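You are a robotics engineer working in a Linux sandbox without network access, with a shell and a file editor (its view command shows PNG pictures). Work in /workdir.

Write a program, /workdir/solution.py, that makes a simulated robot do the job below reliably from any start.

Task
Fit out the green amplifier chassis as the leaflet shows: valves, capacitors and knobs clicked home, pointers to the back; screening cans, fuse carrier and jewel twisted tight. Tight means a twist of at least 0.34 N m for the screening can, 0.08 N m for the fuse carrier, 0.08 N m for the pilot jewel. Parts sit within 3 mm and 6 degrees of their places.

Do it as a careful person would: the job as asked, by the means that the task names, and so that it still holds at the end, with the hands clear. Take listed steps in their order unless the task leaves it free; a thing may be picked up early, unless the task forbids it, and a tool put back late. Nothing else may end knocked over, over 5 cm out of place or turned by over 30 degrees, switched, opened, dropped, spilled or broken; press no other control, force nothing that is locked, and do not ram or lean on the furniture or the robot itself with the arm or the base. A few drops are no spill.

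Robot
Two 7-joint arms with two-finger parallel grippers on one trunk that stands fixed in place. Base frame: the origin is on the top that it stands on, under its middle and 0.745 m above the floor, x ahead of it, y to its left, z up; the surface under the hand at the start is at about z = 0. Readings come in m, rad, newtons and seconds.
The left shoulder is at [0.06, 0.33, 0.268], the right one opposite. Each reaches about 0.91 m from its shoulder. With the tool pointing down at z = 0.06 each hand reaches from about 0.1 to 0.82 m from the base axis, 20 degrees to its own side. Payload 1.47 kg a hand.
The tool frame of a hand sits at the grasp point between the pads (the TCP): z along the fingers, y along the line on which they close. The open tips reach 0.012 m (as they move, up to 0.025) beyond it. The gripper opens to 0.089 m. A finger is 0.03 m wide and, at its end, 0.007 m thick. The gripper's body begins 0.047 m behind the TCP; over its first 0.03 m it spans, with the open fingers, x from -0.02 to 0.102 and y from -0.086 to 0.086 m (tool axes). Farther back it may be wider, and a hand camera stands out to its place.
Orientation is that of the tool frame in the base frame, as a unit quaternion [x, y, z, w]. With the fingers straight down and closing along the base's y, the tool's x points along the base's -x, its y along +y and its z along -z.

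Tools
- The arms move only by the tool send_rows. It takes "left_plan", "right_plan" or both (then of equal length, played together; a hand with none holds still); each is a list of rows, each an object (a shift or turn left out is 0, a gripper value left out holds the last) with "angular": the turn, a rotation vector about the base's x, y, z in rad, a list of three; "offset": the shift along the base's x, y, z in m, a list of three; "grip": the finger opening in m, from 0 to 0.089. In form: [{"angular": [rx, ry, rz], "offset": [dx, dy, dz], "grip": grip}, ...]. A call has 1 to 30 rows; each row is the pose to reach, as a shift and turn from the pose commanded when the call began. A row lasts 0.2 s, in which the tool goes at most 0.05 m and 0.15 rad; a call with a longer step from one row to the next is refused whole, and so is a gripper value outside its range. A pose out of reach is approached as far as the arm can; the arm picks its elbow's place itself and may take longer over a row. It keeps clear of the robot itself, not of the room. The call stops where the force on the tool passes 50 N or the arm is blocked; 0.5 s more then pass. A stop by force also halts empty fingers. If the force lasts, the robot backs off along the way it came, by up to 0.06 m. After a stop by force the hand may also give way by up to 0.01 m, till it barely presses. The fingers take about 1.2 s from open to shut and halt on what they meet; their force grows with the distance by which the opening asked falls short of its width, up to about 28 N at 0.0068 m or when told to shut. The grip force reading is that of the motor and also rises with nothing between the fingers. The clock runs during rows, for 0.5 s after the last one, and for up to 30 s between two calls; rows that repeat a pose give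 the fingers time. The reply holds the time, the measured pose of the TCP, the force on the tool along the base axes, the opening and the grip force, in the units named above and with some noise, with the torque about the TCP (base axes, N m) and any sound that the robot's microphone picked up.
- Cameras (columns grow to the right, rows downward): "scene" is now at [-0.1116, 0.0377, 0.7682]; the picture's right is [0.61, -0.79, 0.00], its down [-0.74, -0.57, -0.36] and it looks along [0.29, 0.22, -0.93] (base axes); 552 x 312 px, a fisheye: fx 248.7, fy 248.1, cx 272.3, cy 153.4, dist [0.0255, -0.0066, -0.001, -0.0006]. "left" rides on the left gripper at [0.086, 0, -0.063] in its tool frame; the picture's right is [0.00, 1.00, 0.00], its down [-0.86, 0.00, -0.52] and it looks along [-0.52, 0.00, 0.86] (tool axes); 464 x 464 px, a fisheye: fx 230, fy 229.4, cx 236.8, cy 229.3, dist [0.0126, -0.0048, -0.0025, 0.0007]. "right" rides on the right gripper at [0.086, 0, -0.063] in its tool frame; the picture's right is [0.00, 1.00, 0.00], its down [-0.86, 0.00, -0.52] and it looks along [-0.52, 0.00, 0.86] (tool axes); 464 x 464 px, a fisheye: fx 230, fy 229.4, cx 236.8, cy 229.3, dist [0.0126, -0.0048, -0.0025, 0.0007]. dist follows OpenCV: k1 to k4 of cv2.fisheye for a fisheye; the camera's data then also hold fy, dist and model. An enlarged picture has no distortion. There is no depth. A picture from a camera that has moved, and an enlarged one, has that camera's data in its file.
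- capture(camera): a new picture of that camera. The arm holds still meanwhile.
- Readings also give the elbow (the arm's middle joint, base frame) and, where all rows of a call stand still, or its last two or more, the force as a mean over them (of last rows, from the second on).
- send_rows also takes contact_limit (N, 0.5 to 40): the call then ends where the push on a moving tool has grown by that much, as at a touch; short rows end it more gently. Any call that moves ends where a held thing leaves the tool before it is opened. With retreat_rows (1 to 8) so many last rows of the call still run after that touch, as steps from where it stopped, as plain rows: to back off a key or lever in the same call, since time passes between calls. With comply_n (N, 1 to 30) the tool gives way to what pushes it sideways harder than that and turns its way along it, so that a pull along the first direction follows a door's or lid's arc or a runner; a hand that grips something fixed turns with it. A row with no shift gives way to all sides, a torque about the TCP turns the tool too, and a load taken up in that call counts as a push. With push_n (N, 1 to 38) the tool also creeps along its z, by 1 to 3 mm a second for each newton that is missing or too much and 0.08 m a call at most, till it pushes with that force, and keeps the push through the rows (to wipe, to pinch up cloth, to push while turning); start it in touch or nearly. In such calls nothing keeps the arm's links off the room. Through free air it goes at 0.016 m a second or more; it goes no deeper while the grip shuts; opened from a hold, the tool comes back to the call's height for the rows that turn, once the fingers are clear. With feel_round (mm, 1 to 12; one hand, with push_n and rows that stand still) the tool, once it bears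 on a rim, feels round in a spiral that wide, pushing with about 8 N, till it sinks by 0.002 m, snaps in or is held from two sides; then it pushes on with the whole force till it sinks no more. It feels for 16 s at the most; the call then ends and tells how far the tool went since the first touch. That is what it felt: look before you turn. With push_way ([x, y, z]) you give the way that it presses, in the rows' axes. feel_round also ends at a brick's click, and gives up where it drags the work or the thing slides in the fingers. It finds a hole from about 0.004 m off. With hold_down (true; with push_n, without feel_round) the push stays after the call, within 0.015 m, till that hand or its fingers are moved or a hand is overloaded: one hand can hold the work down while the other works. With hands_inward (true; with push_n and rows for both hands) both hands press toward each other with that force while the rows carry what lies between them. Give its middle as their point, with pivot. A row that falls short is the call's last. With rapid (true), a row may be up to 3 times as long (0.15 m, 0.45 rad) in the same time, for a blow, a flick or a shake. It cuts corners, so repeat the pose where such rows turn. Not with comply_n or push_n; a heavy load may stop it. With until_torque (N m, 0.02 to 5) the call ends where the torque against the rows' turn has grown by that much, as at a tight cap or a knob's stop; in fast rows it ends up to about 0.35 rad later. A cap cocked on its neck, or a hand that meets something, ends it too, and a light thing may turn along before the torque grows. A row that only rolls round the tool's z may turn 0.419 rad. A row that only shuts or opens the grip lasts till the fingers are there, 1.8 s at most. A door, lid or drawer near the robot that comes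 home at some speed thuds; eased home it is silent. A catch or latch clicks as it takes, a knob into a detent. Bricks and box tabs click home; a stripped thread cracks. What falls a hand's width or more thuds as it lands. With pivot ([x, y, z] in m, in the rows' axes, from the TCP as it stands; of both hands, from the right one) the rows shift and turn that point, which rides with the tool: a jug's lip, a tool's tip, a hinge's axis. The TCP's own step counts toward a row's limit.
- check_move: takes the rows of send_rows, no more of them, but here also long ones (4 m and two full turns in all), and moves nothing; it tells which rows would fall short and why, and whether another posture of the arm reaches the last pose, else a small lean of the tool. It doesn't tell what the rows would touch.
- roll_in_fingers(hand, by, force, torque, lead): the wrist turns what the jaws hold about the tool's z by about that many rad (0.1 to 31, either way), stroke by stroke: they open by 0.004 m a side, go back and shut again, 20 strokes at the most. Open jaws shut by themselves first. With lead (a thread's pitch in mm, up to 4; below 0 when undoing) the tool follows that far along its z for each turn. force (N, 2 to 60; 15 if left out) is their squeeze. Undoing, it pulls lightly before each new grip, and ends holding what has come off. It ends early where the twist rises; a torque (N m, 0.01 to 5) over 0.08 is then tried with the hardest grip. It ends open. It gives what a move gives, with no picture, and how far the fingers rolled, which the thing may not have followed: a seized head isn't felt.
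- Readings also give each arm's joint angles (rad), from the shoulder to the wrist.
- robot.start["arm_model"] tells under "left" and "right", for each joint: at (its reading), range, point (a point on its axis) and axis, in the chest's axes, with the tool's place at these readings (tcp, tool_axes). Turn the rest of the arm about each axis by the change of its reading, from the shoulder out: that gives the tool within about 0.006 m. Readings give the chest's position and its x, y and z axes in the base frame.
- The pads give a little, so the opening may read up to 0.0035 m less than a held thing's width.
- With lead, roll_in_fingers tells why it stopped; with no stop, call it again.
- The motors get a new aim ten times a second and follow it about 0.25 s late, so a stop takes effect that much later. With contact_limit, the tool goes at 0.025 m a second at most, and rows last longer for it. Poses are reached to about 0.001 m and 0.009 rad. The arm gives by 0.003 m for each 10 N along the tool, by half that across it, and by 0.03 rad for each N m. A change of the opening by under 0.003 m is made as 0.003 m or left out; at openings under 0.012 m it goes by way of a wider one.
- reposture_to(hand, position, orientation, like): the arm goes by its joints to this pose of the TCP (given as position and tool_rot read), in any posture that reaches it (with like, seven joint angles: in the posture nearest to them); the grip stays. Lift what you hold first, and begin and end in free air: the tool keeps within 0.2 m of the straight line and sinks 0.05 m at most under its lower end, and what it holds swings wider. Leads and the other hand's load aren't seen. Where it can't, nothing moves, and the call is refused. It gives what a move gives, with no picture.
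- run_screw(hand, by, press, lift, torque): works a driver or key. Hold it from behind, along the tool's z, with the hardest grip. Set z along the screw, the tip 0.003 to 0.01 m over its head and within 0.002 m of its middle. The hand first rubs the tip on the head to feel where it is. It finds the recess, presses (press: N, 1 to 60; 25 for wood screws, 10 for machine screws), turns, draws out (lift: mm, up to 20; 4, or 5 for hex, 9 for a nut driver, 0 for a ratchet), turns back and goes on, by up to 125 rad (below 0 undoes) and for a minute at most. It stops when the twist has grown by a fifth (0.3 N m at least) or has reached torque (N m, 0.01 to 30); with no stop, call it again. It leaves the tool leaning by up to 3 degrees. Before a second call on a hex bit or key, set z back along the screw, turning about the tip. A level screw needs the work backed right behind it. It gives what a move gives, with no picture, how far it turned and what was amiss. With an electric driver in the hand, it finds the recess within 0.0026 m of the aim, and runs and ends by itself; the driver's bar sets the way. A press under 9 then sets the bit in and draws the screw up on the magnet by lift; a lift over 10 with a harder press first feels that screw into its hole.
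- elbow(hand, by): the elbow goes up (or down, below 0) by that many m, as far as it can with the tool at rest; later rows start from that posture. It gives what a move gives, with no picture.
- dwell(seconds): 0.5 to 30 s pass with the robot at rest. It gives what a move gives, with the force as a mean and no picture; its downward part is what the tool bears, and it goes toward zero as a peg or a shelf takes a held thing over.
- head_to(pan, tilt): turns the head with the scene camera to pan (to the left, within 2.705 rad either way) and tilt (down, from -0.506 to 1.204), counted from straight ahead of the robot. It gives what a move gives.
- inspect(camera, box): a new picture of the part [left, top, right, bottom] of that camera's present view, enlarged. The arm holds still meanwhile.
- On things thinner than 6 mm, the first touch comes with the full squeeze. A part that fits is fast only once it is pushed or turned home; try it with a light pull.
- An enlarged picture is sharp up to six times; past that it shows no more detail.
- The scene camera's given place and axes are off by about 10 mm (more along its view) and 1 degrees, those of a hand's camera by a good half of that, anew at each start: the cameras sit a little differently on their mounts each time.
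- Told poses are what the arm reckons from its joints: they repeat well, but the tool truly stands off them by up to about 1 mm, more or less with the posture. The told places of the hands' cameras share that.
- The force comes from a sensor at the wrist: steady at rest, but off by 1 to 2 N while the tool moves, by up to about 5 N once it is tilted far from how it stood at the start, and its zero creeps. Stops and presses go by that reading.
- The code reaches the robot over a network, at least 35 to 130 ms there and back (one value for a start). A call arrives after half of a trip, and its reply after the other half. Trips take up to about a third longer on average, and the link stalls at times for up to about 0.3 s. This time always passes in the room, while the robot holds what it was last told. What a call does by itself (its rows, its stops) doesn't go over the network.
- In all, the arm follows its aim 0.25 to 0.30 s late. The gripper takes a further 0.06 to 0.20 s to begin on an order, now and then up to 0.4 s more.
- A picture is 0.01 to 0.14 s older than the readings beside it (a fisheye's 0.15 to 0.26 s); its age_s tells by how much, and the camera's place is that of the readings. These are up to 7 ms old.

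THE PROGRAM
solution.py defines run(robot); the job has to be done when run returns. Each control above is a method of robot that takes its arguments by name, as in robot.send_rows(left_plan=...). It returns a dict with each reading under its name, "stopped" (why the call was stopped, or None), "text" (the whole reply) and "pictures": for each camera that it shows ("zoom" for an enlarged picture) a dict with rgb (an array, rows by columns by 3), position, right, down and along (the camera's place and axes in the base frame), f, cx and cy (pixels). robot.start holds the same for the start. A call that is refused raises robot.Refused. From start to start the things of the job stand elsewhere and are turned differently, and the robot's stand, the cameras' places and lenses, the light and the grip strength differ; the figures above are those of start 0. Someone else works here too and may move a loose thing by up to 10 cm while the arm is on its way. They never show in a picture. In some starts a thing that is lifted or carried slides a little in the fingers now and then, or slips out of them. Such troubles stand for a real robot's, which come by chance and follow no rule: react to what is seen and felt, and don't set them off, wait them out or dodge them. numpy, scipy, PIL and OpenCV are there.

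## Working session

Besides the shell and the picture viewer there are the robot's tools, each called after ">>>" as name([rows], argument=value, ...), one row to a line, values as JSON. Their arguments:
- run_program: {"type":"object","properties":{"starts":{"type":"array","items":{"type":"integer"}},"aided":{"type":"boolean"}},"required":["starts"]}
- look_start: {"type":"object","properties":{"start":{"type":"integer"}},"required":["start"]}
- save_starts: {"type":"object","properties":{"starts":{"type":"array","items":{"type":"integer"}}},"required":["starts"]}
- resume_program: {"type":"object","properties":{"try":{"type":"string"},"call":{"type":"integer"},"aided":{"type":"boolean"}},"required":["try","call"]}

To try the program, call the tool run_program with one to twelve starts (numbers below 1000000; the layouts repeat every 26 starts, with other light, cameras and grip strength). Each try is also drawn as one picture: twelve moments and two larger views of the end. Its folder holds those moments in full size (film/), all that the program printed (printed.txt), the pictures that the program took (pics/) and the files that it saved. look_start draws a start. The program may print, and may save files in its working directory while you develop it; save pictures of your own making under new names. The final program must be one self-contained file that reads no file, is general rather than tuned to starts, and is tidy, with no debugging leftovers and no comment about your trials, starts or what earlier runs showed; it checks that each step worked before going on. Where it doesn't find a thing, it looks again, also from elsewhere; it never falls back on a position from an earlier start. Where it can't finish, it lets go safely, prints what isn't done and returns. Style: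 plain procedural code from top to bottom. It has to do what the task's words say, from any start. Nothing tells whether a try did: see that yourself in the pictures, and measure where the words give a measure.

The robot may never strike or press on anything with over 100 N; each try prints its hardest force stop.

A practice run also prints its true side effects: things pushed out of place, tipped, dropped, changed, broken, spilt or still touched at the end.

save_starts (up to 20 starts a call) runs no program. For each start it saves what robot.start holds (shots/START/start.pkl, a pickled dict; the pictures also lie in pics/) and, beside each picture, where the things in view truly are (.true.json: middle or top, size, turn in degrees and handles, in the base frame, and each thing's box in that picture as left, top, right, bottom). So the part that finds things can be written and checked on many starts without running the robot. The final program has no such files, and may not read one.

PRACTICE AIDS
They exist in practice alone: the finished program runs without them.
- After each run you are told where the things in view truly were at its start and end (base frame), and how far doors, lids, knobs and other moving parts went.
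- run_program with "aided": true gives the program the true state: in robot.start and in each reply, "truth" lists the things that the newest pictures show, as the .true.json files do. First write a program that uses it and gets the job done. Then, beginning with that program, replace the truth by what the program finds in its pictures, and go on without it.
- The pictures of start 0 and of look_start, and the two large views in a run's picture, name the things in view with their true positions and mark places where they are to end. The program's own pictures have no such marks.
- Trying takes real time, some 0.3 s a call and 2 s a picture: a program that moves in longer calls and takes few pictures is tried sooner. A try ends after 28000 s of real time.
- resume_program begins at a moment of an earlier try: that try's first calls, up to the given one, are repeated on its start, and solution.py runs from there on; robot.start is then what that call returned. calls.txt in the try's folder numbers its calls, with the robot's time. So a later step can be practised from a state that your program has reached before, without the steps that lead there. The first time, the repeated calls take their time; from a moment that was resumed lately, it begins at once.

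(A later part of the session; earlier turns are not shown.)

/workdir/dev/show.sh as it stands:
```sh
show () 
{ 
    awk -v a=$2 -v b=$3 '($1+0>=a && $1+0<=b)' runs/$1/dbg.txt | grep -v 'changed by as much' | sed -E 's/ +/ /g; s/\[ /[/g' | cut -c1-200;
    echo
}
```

```bash
cd /workdir; . dev/show.sh; show 036_start37 645 700 | cut -c1-230; echo; show 036_start37 825 900 | cut -c1-200
```

```text
 645 983.7 STEP small valve (39, -8) ref 7 cpu 185
 645 983.7 fit plan [-223. 65. 49.] cost -0.8 lean 0
 651 991.4 before small valve [-223. 65. 49.] sc 2087 col 1.46 sh 0.93 err [0.1 1.6 0. ] tilt 0/0 shift [0. -0.1 0. ]
 653 997.2 gripped 20.3 of 20.8 [0.5, 0.9, -0.7] off [-0.32 1.36 -0.37]
 659 1004.2 in hand small valve WAS was 0.87 slid 0.92 [0.3 -0. 0.6] r0 swung 0.91 [0.8 -0. 0.2] r1 err [-1.5 -0.3 -0.3] tilt 0/0
 661 1007.2 STOP send_rows stopped in row 4 (left hand): the force on the tool passed its limit at 50 N (the readings are from after the stop); the commanded pose is now the measured one
 661 1007.2 press 6 at [39.1 -9.2 76.5] [-0.4, 0.9, 1.9] stopped in row 4 (left hand): the force on the tool passed its limit at 50 N (the readings are from after the stop); the commanded pose is now 
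 662 1009.4 press 6 at [39.2 -8.9 75.5] [0.2, 0.7, 5.1] 
 663 1011.6 press 14 at [39.2 -8.9 73.2] [-2.0, 1.5, 14.2] 
 664 1013.8 press 26 at [38.9 -8.6 69.4] [-8.1, 3.6, 26.3] heard: snap
 666 1016.2 STEP small valve (85, -8) ref 7 cpu 186
 683 1027.7 CHASSIS 4 20 (array([-0.05, 0.04, -0.02]), np.float64(0.1243742842561083))
 683 1027.7 fit plan [-224. -5. 49.] cost -0.7 lean 0
 688 1033.9 before small valve [-223. -5. 49.] sc 1873 col 1.17 sh 0.92 err [0.3 1.2 0. ] tilt 0/0 shift [-0.2 0. 0. ]
 690 1039.0 gripped 20.3 of 20.8 [0.3, 0.7, -0.2] off [0.35 0.34 -0.67]
 696 1047.1 in hand small valve WAS was 0.90 slid 0.89 [1. -0.1 -1.2] r0 swung 0.90 [0.8 -0. -0.3] r2 err [-0. -0.7 0.6] tilt 0/0
 698 1051.0 press 6 at [85.4 -8.3 75.4] [-0.6, 1.3, 5.1] 
 699 1053.2 press 6 at [85.3 -8.2 75.1] [-0.4, 1.0, 5.2] 
 700 1055.4 press 14 at [85.5 -8. 72.9] [-1.5, 0.4, 14.0] 


 825 1253.8 examine 1 can [340. 65. 27.] sc 13146 col 2.13 sh 0.95 err [1. 0.4 -0.4] tilt 90/90 vote 2.4
 825 1253.8 fit plan [340. 65. 27.] cost 0.7 lean 52
 830 1259.8 before can [340. 66. 27.] sc 4718 col 1.55 sh 0.92 err [1.2 -0. -0.4] tilt 90/90 shift [0.2 -0.4 0. ]
 832 1264.8 gripped 28.8 of 29.2 [0.4, 0.4, 0.3] off [-0.75 -0.08 0.01]
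 838 1272.1 in hand can SLID was 0.49 slid 0.93 [4.4 0.1 3. ] r0 swung 0.78 [-0.4 0.3 -2.7] r-6 err [-2.5 0.3 -5.3] tilt 1/11
 840 1275.9 press 6 at [131. -8.1 129.1] [0.8, 2.1, 4.2] 
 841 1278.1 press 6 at [130.8 -7.9 129. ] [0.2, 2.3, 6.4] 
 843 1278.8 in hand can SLID was 0.44 slid 0.96 [4.5 0.1 3.1] r1 swung 0.88 [1.8 0.5 -0.4] r-3 err [-3. 0.6 -5.1] tilt 1/11
 843 1278.8 attempt 2 [1.8 0.5 -0.4]
 845 1282.2 press 6 at [131.2 -7.8 128.8] [0.4, 2.2, 6.1] 
 846 1284.4 press 6 at [131.1 -7.8 128.8] [0.5, 2.3, 6.3] 
 848 1285.2 in hand can SLID was 0.49 slid 0.93 [4.5 0.2 3.1] r1 swung 0.68 [-2.4 0.3 -4.6] r-10 err [-3. -0. -5.1] tilt 5/15
 848 1285.2 attempt 3 [3.3 0.2 1.3]
 850 1288.6 press 6 at [130.5 -6.5 129.3] [0.8, 1.8, 4.4] 
 851 1290.8 press 6 at [130.7 -6.8 129.3] [0.5, 2.1, 6.4] 
 853 1291.5 in hand can SLID was 0.52 slid 0.96 [4.5 0.1 3.1] r1 swung 0.86 [0.9 0.4 -1.4] r-4 err [-2.8 0.3 -4.8] tilt 1/11
 853 1291.5 attempt 4 [5.8 0.1 4.9]
 855 1295.0 press 6 at [131.2 -7.8 129.2] [1.1, 1.2, 3.9] 
 856 1297.2 press 6 at [131.2 -7.5 129.2] [0.7, 2.0, 4.6] 
 858 1298.0 in hand can SLID was 0.40 slid 0.92 [3.7 0.2 1.3] r-1 swung 0.90 [2.6 0.4 0.7] r-2 err [-3. -0.4 -6.1] tilt 1/11
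 858 1298.0 attempt 5 [3.7 2.4 1.3]
 860 1301.3 press 6 at [130.9 -7.6 129.7] [0.1, 1.6, 6.1] 
 861 1303.5 press 6 at [131. -7.7 129.7] [0.7, 1.6, 6.3] 
 863 1304.3 in hand can SLID was 0.48 slid 0.96 [4.6 0.2 3.2] r1 swung 0.79 [0.4 0.6 -1.9] r-5 err [-2.9 0.3 -5.5] tilt 2/12
 863 1304.3 attempt 6 [4.6 2.4 3.2]
 865 1307.7 press 6 at [131. -6.5 129. ] [0.7, 2.2, 5.8] 
 866 1309.8 press 6 at [131.1 -6.5 129. ] [0.8, 2.0, 5.5] 
 868 1310.6 in hand can SLID was 0.41 slid 0.96 [4.5 0.1 3. ] r0 swung 0.88 [2. 0.4 0. ] r-3 err [-2.5 0.3 -4.8] tilt 0/11
 868 1310.6 attempt 7 [4.5 -2.1 3. ]
 870 1314.0 press 6 at [131.5 -7.8 129.1] [0.5, 1.5, 6.2] 
 871 1316.2 press 6 at [131.4 -7.8 129.1] [0.7, 1.7, 6.0] 
 873 1317.0 in hand can SLID was 0.48 slid 0.95 [4.4 0.1 2.8] r0 swung 0.89 [1.6 0.4 -0.5] r-3 err [-2.6 0.7 -4.9] tilt 1/11
 874 1318.2 INSERT FAILED
 880 1325.6 put down [0.1 0.58 2.78] [0.1, 1.7, 0.0]
 896 1341.1 CHASSIS 4 12 (array([0.11, -0.05, 0.01]), np.float64(0.05552810416552119))
 899 1344.4 examine 0 can [267. 49. 47.] sc 2393 col 1.26 sh 0.96 err [1. 0.3 -0.3] tilt 0/0 vote 4.0
```

```bash
cd /workdir; . dev/show.sh; show 036_start37 945 1075 | cut -c1-200
```

```text
 947 1415.8 before footed valve [-292. -183. 23.] sc 5003 col 1.74 sh 0.98 err [0.7 -1.1 0.8] tilt 79/79 shift [0.2 -0.9 0. ]
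 949 1420.9 gripped 30.4 of 30.1 [1.0, 0.4, 0.4] off [0.72 -0.32 0.03]
 955 1427.9 in hand footed valve SLID was 0.90 slid 0.97 [-1.8 -0.2 0.9] r-0 swung 0.96 [-4.8 -0. -3.5] r-4 err [0.1 -0.1 -2.4] tilt 1/2
 957 1431.5 press 6 at [-15.9 -7.6 78.8] [0.0, 0.9, 6.5] 
 958 1433.7 press 6 at [-16. -7.6 78.8] [0.0, 0.6, 6.4] 
 959 1435.8 press 14 at [-16.1 -7.4 78.5] [0.5, 1.8, 11.5] 
 961 1436.6 in hand footed valve SWUNG was 0.86 slid 0.96 [-1.7 -0.2 0.8] r-0 swung 0.96 [-4.7 -0. -3.4] r-4 err [-1.2 -0.3 -5.2] tilt 3/4
 961 1436.6 attempt 2 [-4.7 -0. -3.4]
 963 1440.0 press 6 at [-16.7 -8. 79.4] [-0.2, 1.0, 6.3] 
 964 1442.2 press 6 at [-16.7 -8. 79.4] [0.4, 0.6, 3.8] 
 965 1444.4 press 14 at [-16.8 -7.8 79.2] [0.2, 1.5, 11.6] 
 967 1445.2 in hand footed valve SWUNG was 0.89 slid 0.96 [-1. -0.1 1.2] r0 swung 0.96 [-3.4 -0. -2.3] r-3 err [-0.2 -0.6 -4.5] tilt 3/8
 967 1445.2 attempt 3 [-3.4 -0. -2.3]
 969 1448.6 press 6 at [-16.6 -7.5 79.5] [1.5, 1.5, 3.2] 
 970 1450.8 press 6 at [-16.5 -7.7 79.5] [1.1, 1.1, 4.2] 
 971 1453.0 press 14 at [-16.6 -7.7 79.4] [0.1, 2.2, 13.9] 
 973 1453.8 in hand footed valve SWUNG was 0.89 slid 0.97 [-1.1 -0.1 1.3] r0 swung 0.96 [-3.9 -0. -2.7] r-3 err [-0.8 -0.5 -5. ] tilt 1/7
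 973 1453.8 attempt 4 [0. 0. -0.]
 975 1457.2 press 6 at [-14.6 -7.7 80.6] [-0.1, 0.9, 6.5] 
 976 1459.4 press 14 at [-15.3 -7.4 80.5] [1.1, 0.7, 12.4] 
 978 1460.2 in hand footed valve SWUNG was 0.87 slid 0.97 [-1.8 -0.2 0.9] r-0 swung 0.96 [-4.8 -0. -3.5] r-4 err [-1.5 -0.4 -5.2] tilt 3/3
 978 1460.2 attempt 5 [-6.4 -0. -5.1]
 980 1463.6 press 6 at [-15.1 -7.8 79.5] [0.3, 1.6, 5.6] 
 981 1465.8 press 14 at [-15. -7.9 79.1] [0.2, 1.5, 12.1] 
 983 1466.6 in hand footed valve SWUNG was 0.89 slid 0.97 [-1.7 -0.1 1.2] r0 swung 0.96 [-5.5 -0. -4.6] r-5 err [-0.9 -0.1 -5.9] tilt 1/8
 983 1466.6 attempt 6 [-5.5 2.2 -4.6]
 985 1470.0 press 6 at [-15.9 -7.4 79.9] [0.2, 1.6, 6.3] 
 986 1472.2 press 14 at [-16.1 -7.2 79.6] [-0.1, 2.1, 12.7] 
 988 1473.0 in hand footed valve SWUNG was 0.89 slid 0.97 [-1. -0.1 1.2] r0 swung 0.96 [-3.3 -0. -2.2] r-3 err [-0.4 0.2 -4.8] tilt 4/9
 988 1473.0 attempt 7 [-3.3 2.2 -2.2]
 990 1476.4 press 6 at [-15.9 -7.5 80. ] [0.3, 0.8, 4.2] 
 991 1478.6 press 6 at [-16. -7.3 79.9] [-0.8, 0.7, 6.6] 
 992 1480.8 press 14 at [-16. -7.4 79.7] [-0.4, 1.4, 14.8] 
 994 1481.5 in hand footed valve SWUNG was 0.88 slid 0.96 [-1.6 -0.2 0.6] r-0 swung 0.96 [-4.1 -0. -2.9] r-4 err [-0.8 -0.1 -5. ] tilt 0/6
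 995 1482.8 INSERT FAILED
1002 1492.6 put down [0.17 -0.18 3.72] [0.5, 1.4, -0.2]
1017 1507.7 CHASSIS 4 12 (array([0.17, 0.14, 0.02]), np.float64(0.023218849560806054))
1021 1512.2 examine 0 footed valve [278. 71. 28.] sc 10140 col 2.88 sh 0.98 err [0. 0. 1.1] tilt 91/91
1024 1516.7 examine 1 footed valve [278. 71. 28.] sc 18981 col 2.87 sh 0.96 err [0.3 0.1 1.1] tilt 91/91
1024 1516.7 fit plan [278. 71. 28.] cost 0.2 lean 45
1028 1523.8 before footed valve [278. 71. 28.] sc 9884 col 2.75 sh 0.96 err [0.2 -0.1 1.1] tilt 91/91 shift [-0.1 -0.2 0. ]
1030 1528.8 gripped 30.4 of 30.0 [0.6, 1.5, -0.7] off [-0.08 -0.33 0.01]
1037 1538.2 in hand footed valve WAS was 0.89 slid 0.91 [-0.7 -0.2 0.6] r-1 swung 0.91 [-1.1 -0.2 0.9] r-1 err [0.9 0.5 -1.2] tilt 0/1
1039 1542.5 press 6 at [-16.3 -8.8 73.3] [0.0, 1.4, 5.1] 
1040 1544.7 press 6 at [-16.4 -8.9 73.1] [0.0, 0.5, 5.7] 
1041 1546.9 press 14 at [-16.2 -8.6 69.6] [-0.8, 1.5, 12.8] 
1042 1549.1 press 26 at [-16. -7.7 64.3] [-5.9, -1.1, 26.9] heard: snap
1044 1551.5 STEP footed valve (-71, -8) ref 12 cpu 210
1044 1551.5 fit plan [-84. -122. 28.] cost 0.5 lean 60
1051 1560.7 before footed valve [-84. -122. 28.] sc 10004 col 2.78 sh 0.95 err [0.2 0.8 0.2] tilt 91/91 shift [-0.2 -0.2 0.1]
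1053 1565.7 gripped 30.4 of 30.2 [0.6, 0.9, -0.5] off [-0.95 0.45 -0.66]
1053 1565.7 lift aside [-2. -6. 0.] room 3.7 gain 4.3
1061 1577.3 in hand footed valve SLID was 0.75 slid 0.93 [0.8 0. 1.2] r0 swung 0.92 [0.7 0.1 1.1] r-0 err [0.4 0.6 -0.3] tilt 0/0
1063 1580.9 press 6 at [-70.9 -7.5 72.7] [0.2, 0.8, 5.8] 
1064 1583.1 press 6 at [-70.9 -7.5 72.4] [0.3, 0.8, 6.7] 
1065 1585.3 press 14 at [-70.9 -7.7 69.2] [0.0, 1.2, 13.6] 
1066 1587.5 press 26 at [-70.8 -6.7 63.5] [-2.2, -0.6, 24.2] heard: snap
1068 1590.1 STEP footed valve (-126, -8) ref 13 cpu 211
1068 1590.1 rest plan footed valve [-395. 130. 26.] cost 2.6 -> [-180. -230. 17.] [0.4 -0.9 0. ]
1074 1597.6 before footed valve [-396. 132. 26.] sc 6001 col 2.04 sh 0.85 err [-0.8 1.7 0.6] tilt 106/107 shift [1.7 -1.1 0. ]
```

```bash
cd /workdir/dev/src; cat e_camera.py f_bench.py g_parts.py
```

```text
# ---------------------------------------------------------------- cameras

def told_view(picture):
    view = dict(picture, eye=np.array(picture['position'], float))
    view['axes'] = np.stack([picture['right'], picture['down'], picture['along']], -1).astype(float)
    return view


def corrected(view, correction):
    return dict(view, eye=view['eye'] + view['axes'] @ correction[:3], axes=view['axes'] @ turn(correction[3:6]))


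def note_mounts(pictures):
    for hand in HANDS:
        view, (position, axes) = told_view(pictures[hand]), pose_of(hand)
        MOUNTS[hand] = dict(view, eye=axes.T @ (view['eye'] - position), axes=axes.T @ view['axes'])


def view_from(hand, position, axes):
    """The hand camera's view with the tool at this pose, without a picture."""
    mount = MOUNTS[hand]
    return dict(mount, eye=position + axes @ mount['eye'], axes=axes @ mount['axes'])


def project(view, points):
    local = (points - view['eye']) @ view['axes']
    if view.get('model') != 'fisheye':
        return local[..., :2] / local[..., 2:].clip(1e-3) * view['f'] + (view['cx'], view['cy'])
    angle = np.arctan2(np.linalg.norm(local[..., :2], axis=-1, keepdims=True), local[..., 2:])
    radius = angle * np.polyval([*view['dist'][::-1], 1], angle ** 2)
    return unit(local[..., :2]) * radius * (view['f'], view['fy']) + (view['cx'], view['cy'])


def sample(image, pixels):
    """The image's values at pixel positions (rows, columns, 2); 0 outside it."""
    pixels = pixels.astype(np.float32)
    return cv2.remap(image, pixels[..., 0], pixels[..., 1], cv2.INTER_LINEAR)


def grid(middle, axes, half, step):
    """Points (rows, columns, 3) on the plane through the middle along the first two axes."""
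    count = np.round(np.broadcast_to(half, 2) / step).astype(int)
    x, y = np.meshgrid(np.arange(-count[0], count[0] + 1) * step, np.arange(-count[1], count[1] + 1) * step)
    return middle + x[..., None] * axes[:, 0] + y[..., None] * axes[:, 1]


def photograph(hand, box=None):
    """A picture of the hand's camera, placed by the tool's pose and the calibrated mount."""
    reply = call('inspect', camera=hand, box=box) if box else call('capture', camera=hand)
    view = view_from(hand, *pose_of(hand))
    return dict(reply['pictures']['zoom' if box else hand], eye=view['eye'], axes=view['axes'],
                gripper=gripper_solids(hand))


def zoom(hand, point, half):
    """An enlarged picture of what lies within about half of the point, or None if that is out of view."""
    view = view_from(hand, *pose_of(hand))
    u, v = project(view, point)
    size = np.clip(view['f'] * half / np.linalg.norm(point - view['eye']), 20, 150)
    height, width = view['rgb'].shape[:2]
    if not (10 < u < width - 10 and 10 < v < height - 10):
        return None
    u, v = np.clip(u, size, width - size), np.clip(v, size, height - size)
    return photograph(hand, [int(u - size), int(v - size), int(u + size), int(v + size)])


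def go_and_settle(hand, joints, pose=None):
    if not travel(hand, joints, pose):
        return False
    call('dwell', seconds=0.5)
    return True


def in_sight(eyes, point, solids):
    """Whether no solid stands between each eye and the point, other than one that holds the point."""
    share, solids = np.linspace(0, 1, 40)[:, None], [solid for solid in solids if distance(point, solid) > 0]
    first = point + 0.025 * unit(eyes - point)
    return clearance(first[:, None] + share * (eyes - first)[:, None], 0.004 + 0.008 * (1 - share[:, 0]), solids) > 0


def viewpoints(hand, point, reach, side, but, used):
    """Postures, best first, that put the camera about this far from the point, near to this side of it
    and away from the eyes that were used before."""
    sides = [UP] + [vec(np.sin(off) * np.cos(a), np.sin(off) * np.sin(a), np.cos(off))
                    for off in np.radians([16, 32, 46, 58]) for a in np.arange(16) * np.pi / 8]
    eyes = np.array([point + reach * more * s for s in sides for more in (1, 1.3, 1.7)
                     if all(s @ unit(eye - point) < 0.93 for eye in used)])
    eyes = eyes[in_sight(eyes, point, obstacles(hand, but))]
    mount, now, options = MOUNTS[hand], pose_of(hand)[1], []
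    for eye in eyes:
        cost = 3 * np.arccos(min(1, unit(eye - point) @ side)) + 1.5 * np.log(np.linalg.norm(eye - point) / reach)
        for axes in frame(point - eye) @ about_z(np.arange(12) * np.pi / 6) @ about_y(0.12):
            position = eye - axes @ mount['eye']
            if np.linalg.norm(position - 0.25 * axes[:, 2] - SHOULDER[hand]) < 0.7:
                options.append((cost + 0.3 * np.linalg.norm(turn_between(now, axes)), position, axes))
    options.sort(key=lambda option: option[0])
    balls, solids, found = tool_balls(hand), obstacles(hand), []
    for cost, position, axes in options:
        if len(found) >= 12 or (len(found) >= 5 and cost > min(f[0] for f in found)):
            break
        if clearance(position + balls[:, :3] @ axes.T, balls[:, 3], solids) > 0.025:
            joints, ease = best_posture(hand, position, axes, balls, solids, 0.015, joints_of(hand))
            if joints is not None:
                found.append((cost + ease, joints))
    return [joints for _, joints in sorted(found, key=lambda f: f[0])]


def look_at(hand, point, reach, side=UP, but=(), used=()):
    return any(go_and_settle(hand, joints) for joints in viewpoints(hand, point, reach, side, but, used)[:5])
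# ---------------------------------------------------------------- the chassis and the calibration

SOCKETS = PLACES['footed valve'] + PLACES['small valve']
VANTAGES = [                                # the tool's yaw and lean, and the camera's place in bench mm
    (1.6, 0.1, 0, -10, 376), (1.6, 0, 85, -40, 226), (0.1, 0, 100, -20, 236), (-1.5, 0, -40, 10, 236),
    (-1.5, 0, 60, 0, 336), (-3.0, 0, 40, -20, 236), (0.1, 0, -30, -20, 236), (-3.0, 0.5, -100, -20, 296),
    (-1.5, 0, 100, 10, 236), (0.8, 0.5, 130, 70, 276), (-0.8, 0.5, 150, -70, 276), (0, 0.6, 220, 0, 276),
    (2.4, 0, 70, -30, 236), (-2.3, 0, 70, 10, 236),
]


def match_chassis(view, middle, half, step, yaws):
    """Origin and yaw of the chassis, roughly, from its green top and its light sockets; or None."""
    points = grid(vec(*middle[:2], 0.066), np.eye(3), half, step)
    red, green, blue = np.log(sample(view['rgb'], project(view, points)) + np.float32(8)).transpose(2, 0, 1)
    greenness = green - (red + blue) / 2
    image = np.dstack([((greenness - np.median(greenness)) / 0.14).clip(-0.2, 1), green])
    best = (0.55, None)
    for yaw in yaws:
        x, y, _ = (grid(np.zeros(3), np.eye(3), 0.212, step) @ about_z(yaw) / MM).transpose(2, 0, 1)
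        top, rim = (np.abs(x) < 160) & (np.abs(y) < 85), (np.abs(x) < 182) & (np.abs(y) < 107)
        light, dark = [np.any([np.hypot(x - s[0], y - s[1]) < 14 for s in group], 0)
                       for group in (SOCKETS[3:], SOCKETS[:3])]
        painted = top & ~light & ~dark & ~((np.abs(x) > 78) & (y > 28))
        pattern = np.dstack([painted / painted.sum() - (rim & ~top) / (rim & ~top).sum(),
                             0.2 * (light / light.sum() - dark / dark.sum())])
        _, score, _, (u, v) = cv2.minMaxLoc(cv2.matchTemplate(image, pattern.astype(np.float32), cv2.TM_CCORR))
        if score > best[0]:
            best = (score, (points[v + len(x) // 2, u + len(x) // 2] * (1, 1, 0), yaw))
    return best[1]


def find_chassis():
    for pan, tilt in ((0.5, 1.0), (0.0, 0.9), (1.0, 0.9), (-0.5, 0.9), (0.5, 0.7)):
        call('head_to', pan=pan, tilt=tilt)
        view = told_view(call('capture', camera='scene')['pictures']['scene'])
        found = match_chassis(view, vec(0.45, 0.1), (0.55, 0.7), 0.004, np.radians(np.arange(-180, 180, 3)))
        if found:
            set_bench(*found)
            return True
    return False


def find_socket(view, place, reach):
    """Where the ring of contacts of this socket shows in the plane of its top, or None."""
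    step, octal = 0.0002, place[2] > 14
    if octal:
        dots = [(8.7 * np.cos(a), 8.7 * np.sin(a), 1.6) for a in np.arange(8) * np.pi / 4]
    else:
        dots = [(6.1 * np.cos(a), 6.1 * np.sin(a), 1.05) for a in np.arange(9) * np.pi / 5] + [(0, 0, 2.8)]
    half = 0.0124 if octal else 0.009
    flat = grid(np.zeros(3), np.eye(3), half, step) / MM
    pattern = sum(((r - np.hypot(flat[..., 0] - x, flat[..., 1] - y)) / 0.4 + 0.5).clip(0, 1) for x, y, r in dots)
    middle = on_bench(place[0], place[1], place[3])
    patch = sample(view['rgb'][..., 1], project(view, grid(middle, BENCH['axes'], half + reach, step)))
    match = cv2.matchTemplate(patch.astype(np.float32), (pattern if octal else -pattern).astype(np.float32),
                              cv2.TM_CCOEFF_NORMED)
    _, best, _, (u, v) = cv2.minMaxLoc(match)
    if best < 0.6 or min(u, v) == 0 or max(u, v) == len(match) - 1:
        return None
    return middle + BENCH['axes'] @ vec(u - len(match) // 2, v - len(match) // 2, 0) * step


def go_to_vantage(hand, yaw, lean, *eye):
    axes = about_z(BENCH['yaw'] + yaw) @ about_y(np.pi - lean)
    position = on_bench(*eye) - axes @ MOUNTS[hand]['eye']
    joints, _ = best_posture(hand, position, axes, tool_balls(hand), obstacles(hand), 0.015, joints_of(hand))
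    return joints is not None and go_and_settle(hand, joints)


def sight_sockets(hand, sockets):
    """Those of the sockets that the camera finds from where it is: each with its view and its direction."""
    sightings = []
    for group in (SOCKETS[:3], SOCKETS[3:]):
        wanted = [place for place in group if place in sockets]
        view = wanted and zoom(hand, on_bench(group[1][0], -8, 77), 0.075)
        for place in wanted if view else ():
            seen = find_socket(view, place, 0.02)
            if seen is not None:
                sightings.append((view, unit((seen - view['eye']) @ view['axes']), place))
    return sightings


def adjust(sightings, slack):
    """The changes to the camera's mount and to the bench frame that suit the sightings, each within about
    its slack (a shift and a turn of either); None if the sightings disagree."""
    def misses(x):
        shift, turned, errors = BENCH['origin'] + x[6:9], about_z(BENCH['yaw'] + x[9]), []
        for view, direction, place in sightings:
            view = corrected(view, x)
            local = (shift + turned @ vec(place[0], place[1], place[3]) * MM - view['eye']) @ view['axes']
            errors.append(np.cross(local, direction) / 0.0003)
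        return np.r_[np.ravel(errors), x / np.repeat(slack, (3, 3, 2, 1, 1))]
    fit = least_squares(misses, np.zeros(10), loss='soft_l1', x_scale=0.01)
    return fit.x if 0.0003 * np.median(np.abs(fit.fun[:-10])) < 0.0007 else None


def calibrate(hand):
    """Look at the sockets from several sides, to correct the camera's mount and to settle the bench frame."""
    sightings, views = [], 0
    for vantage in VANTAGES:
        if views >= 7 and len(sightings) >= 3.5 * views:
            break
        if not go_to_vantage(hand, *vantage):
            continue
        if not sightings:
            yaws = BENCH['yaw'] + np.radians(np.arange(-6, 7))
            set_bench(*match_chassis(photograph(hand), BENCH['origin'], 0.27, 0.002, yaws)
                      or (BENCH['origin'], BENCH['yaw']))
        sightings += sight_sockets(hand, SOCKETS)
        views += 1
    change = adjust(sightings, (0.006, 0.012, 0.05, 0.0003, 0.1)) if len(sightings) >= 8 else None
    if change is None:
        return False
    MOUNTS[hand] = corrected(MOUNTS[hand], change)
    set_bench(BENCH['origin'] + change[6:9], BENCH['yaw'] + change[9])
    return True


def follow_chassis(hand):
    """Measure the empty sockets again. If the chassis was pushed, the bench frame and the fitted parts go along."""
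    fitted, sightings, eyes = fitted_parts(), [], []
    empty = [place for place in SOCKETS
             if all(np.linalg.norm(in_bench(part['at'])[:2] - place[:2]) > 10 for part in fitted)]
    while empty and len(eyes) < 4 and look_at(hand, on_bench(np.mean(empty, 0)[0], -8, 77), 0.19, UP, (), eyes):
        eyes.append(view_from(hand, *pose_of(hand))['eye'])
        sightings += sight_sockets(hand, empty)
    change = adjust(sightings, (1e-5, 1e-5, 0.02, 1e-4, 0.03)) if len(sightings) >= 3 else None
    dbg('  CHASSIS', len(eyes), len(sightings), change is not None and (change[6:9] / MM, np.degrees(change[9])))
    if change is not None and np.linalg.norm(change[6:8]) + 0.13 * abs(change[9]) > 0.0008:
        places = [in_bench(part['at']) for part in fitted]
        kept = {name: BENCH['solids'][name] for name in ('leaflet', 'leaflet foot') if name in BENCH['solids']}
        set_bench(BENCH['origin'] + change[6:9], BENCH['yaw'] + change[9])
        BENCH['solids'].update(kept)
        for part, place in zip(fitted, places):
            part['at'] = on_bench(*place)


def find_leaflet(views):
    """Place the leaflet by the step in brightness along its foot and its sides. False if it does not show."""
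    def contrast(stands, edge, inward):
        solids = [leaflet(*stand, 0) for stand in stands]
        middles, axes, steps = np.array([s[0] for s in solids]), np.array([s[1] for s in solids]), []
        for view in views:
            inner, outer = (sample(blur(view['rgb'][..., 0], 0.7), project(
                view, middles[:, None] + (edge + side * inward) @ axes.transpose(0, 2, 1) * MM)) for side in (4, -4))
            steps.append(np.log((inner + 8) / (outer + 8)).clip(-0.1, 0.4) * (outer > 35) * (inner > 35))
        scores = np.max(steps, 0).mean(1) + np.mean(steps, (0, 2))
        return stands[scores.argmax()], scores.max()

    foot = np.array([(x, 0, -150) for x in range(-120, 121, 6)])
    sides = np.array([(x, 0, z) for x in (-210, 210) for z in range(-145, 0, 6)])
    (_, y, yaw), found = contrast([(0, y, yaw) for y in range(-40, 41) for yaw in np.arange(-20, 21) * 0.008], foot, UP)
    stand, seen = contrast([(x, y + x * np.tan(yaw), yaw) for x in range(-130, 131)], sides, -sides * (1 / 210, 0, 0))
    if min(found, seen) > 0.25:
        middle, axes, half = BENCH['solids']['leaflet'] = leaflet(*stand, 3)
        level = frame(UP, axes[:, 0])
        BENCH['solids']['leaflet foot'] = (middle * (1, 1, 0) + 0.015 * level[:, 1], level, vec(half[0], 0.088, 0.003))
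    return min(found, seen) > 0.25


# ---------------------------------------------------------------- the parts

def turned(*profile):
    """The corners of a body of revolution, from (radius, height) pairs in mm."""
    ring = about_z(np.arange(24) * np.pi / 12)[:, :, 0]
    return np.vstack([radius * ring + height * UP for radius, height in profile]) * MM


def prism(low, high, *half_outline):
    return np.array([(x, side * y, z) for x, y in half_outline for side in (1, -1) for z in (low, high)]) * MM


# A part's own frame has its origin in the middle of its underside, z up, and x along a knob's pointer.
# Its shape is a stack of convex pieces, each of one material.
SHAPES = {
    'knob': [('cream', turned((11.4, 0), (11.4, 5.5))),
             ('cream', prism(5.5, 21, (-12, 6.4), (5.3, 6.4), (16.7, 0.8))),
             ('line', prism(21, 21.1, (0, 0.8), (15.5, 0.8)))],
    'jewel': [('mirror', turned((11.3, 0), (11.3, 14))), ('metal', turned((11.3, 14), (11.3, 14.1))),
              ('red', turned((9.2, 14.1), (8, 18), (5, 21.3), (1, 22.7)))],
    'fuse': [('metal', turned((3, 0), (3, 10.7))), ('black', turned((3.7, 10.7), (3.7, 18))),
             ('black', turned((11.5, 18), (11.5, 30.3), (10, 31.3)))],
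    'capacitor': [('blue', turned((16, 0), (17.3, 1.4), (17.3, 68.6), (16, 70))),
                  ('disc', turned((13.5, 70), (13.5, 70.1)))],
    'small valve': [('pins', turned((6.5, 0), (6.5, 6))),
                    ('glass', turned((9, 6), (10.4, 8), (10.4, 47), (9, 51.5), (6, 54.6), (2, 56)))],
    'can': [('mirror', turned((14.6, 0), (14.6, 0.1))), ('metal', turned((14.6, 0.1), (14.6, 69.4))),
            ('mirror', turned((14.6, 69.4), (14.6, 69.5)))],
    'footed valve': [('pins', turned((3.8, 0), (9.8, 2), (9.8, 13.3))),
                     ('foot', turned((15.6, 13.3), (16.3, 14.1), (16.3, 39.3))),
                     ('glass', turned((15.1, 39.3), (15.1, 76.7), (13.6, 81.6), (9.4, 85.5), (3.3, 87.7)))],
}
HULLS = {                                   # mm: radius and heights of the cylinders that hold a part
    'knob': [(11.5, 0, 5.5), (6, 5.5, 21)], 'jewel': [(11.4, 0, 15), (8, 15, 23)], 'fuse': [(3.7, 0, 18), (11.7, 18, 31.3)],
    'capacitor': [(17.5, 0, 70)], 'small valve': [(6.5, 0, 6), (10.5, 6, 56)], 'can': [(14.8, 0, 69.5)],
    'footed valve': [(10, 0, 12.5), (16.2, 12.5, 90)],
}
RACK_HOLES = {'small valve': [(-223.5, y, 21) for y in (-75, -5, 65)],      # bench mm of the underside
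              'footed valve': [(-291.5, y, 15) for y in (-75, -5, 65)]}
TWISTED = ('jewel', 'fuse', 'can')
SEATED = {                                  # bench mm: the height of a fitted part's underside
    'knob': 65, 'jewel': 65, 'fuse': 64, 'capacitor': 63, 'small valve': 70, 'can': 64, 'footed valve': 64,
}
PERCHED = {                                 # mm above its seat at which a part rests until it is pushed or twisted
    'knob': 1, 'jewel': 4.5, 'fuse': 5, 'capacitor': 1.5, 'small valve': 6, 'can': 3, 'footed valve': 9,
}


def height_of(kind):
    return HULLS[kind][-1][2] * MM


def middle_of(part):
    return part['at'] + part['axes'][:, 2] * height_of(part['kind']) / 2


def placed(kind, middle, axes):
    return {'kind': kind, 'at': middle - axes[:, 2] * height_of(kind) / 2, 'axes': axes}


def shifted(part, shift, spin, pivot):
    return dict(part, at=pivot + shift + spin @ (part['at'] - pivot), axes=spin @ part['axes'])


def corners_of(part):
    return part['at'] + np.vstack([corners for _, corners in SHAPES[part['kind']]]) @ part['axes'].T


def part_solids(part):
    at, axes = part['at'], part['axes']
    solids = [(at + axes[:, 2] * (low + high) / 2 * MM, axes, vec(radius, (high - low) / 2) * MM)
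              for radius, low, high in HULLS[part['kind']]]
    if part['kind'] == 'knob':
        solids.append((at + axes @ vec(2.4, 0, 13.3) * MM, axes, vec(14.4, 6.4, 7.7) * MM))
    return solids


def part_balls(part):
    """The part as a set of small balls on its outside."""
    balls = []
    for radius, low, high in HULLS[part['kind']]:
        heights = np.linspace(low + 2, high - 2, int((high - low) / 14) + 2)
        balls += [turned(*[(radius - 2, z) for z in heights])[::3]]
    if part['kind'] == 'knob':
        balls += [prism(8, 19, (-10, 4.4), (14.7, 0))]
    centres = part['at'] + np.vstack(balls) @ part['axes'].T
    return np.c_[centres, np.full(len(centres), 0.002)]


def floor_under(point):
    """The height of the table, the board, the rack or the chassis under this point."""
    x, y, _ = in_bench(point)
    tops = [z1 for x0, x1, y0, y1, _, z1 in (BOXES[name] for name in ('board', 'rack', 'chassis'))
            if x0 < x < x1 and y0 < y < y1]
    return max(tops, default=0) * MM


def rest_turns(kind, count):
    """The ways in which a loose part can lie or stand, in so many headings."""
    yaws = about_z(np.arange(count) * 2 * np.pi / count)
    if kind == 'knob':
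        return np.array([yaw @ turn([lean, 0, 0]) for lean in (0, 1.8, -1.8, np.pi) for yaw in yaws[::2]])
    lying = {'fuse': (np.pi / 2, 1.15), 'jewel': (np.pi / 2, 2.29)}.get(kind, (np.pi / 2,))
    standing = {'footed valve': (), 'small valve': (0,)}.get(kind, (0, np.pi))
    return np.array([yaw @ about_y(lean) for lean in lying for yaw in yaws] + [about_y(lean) for lean in standing])
```

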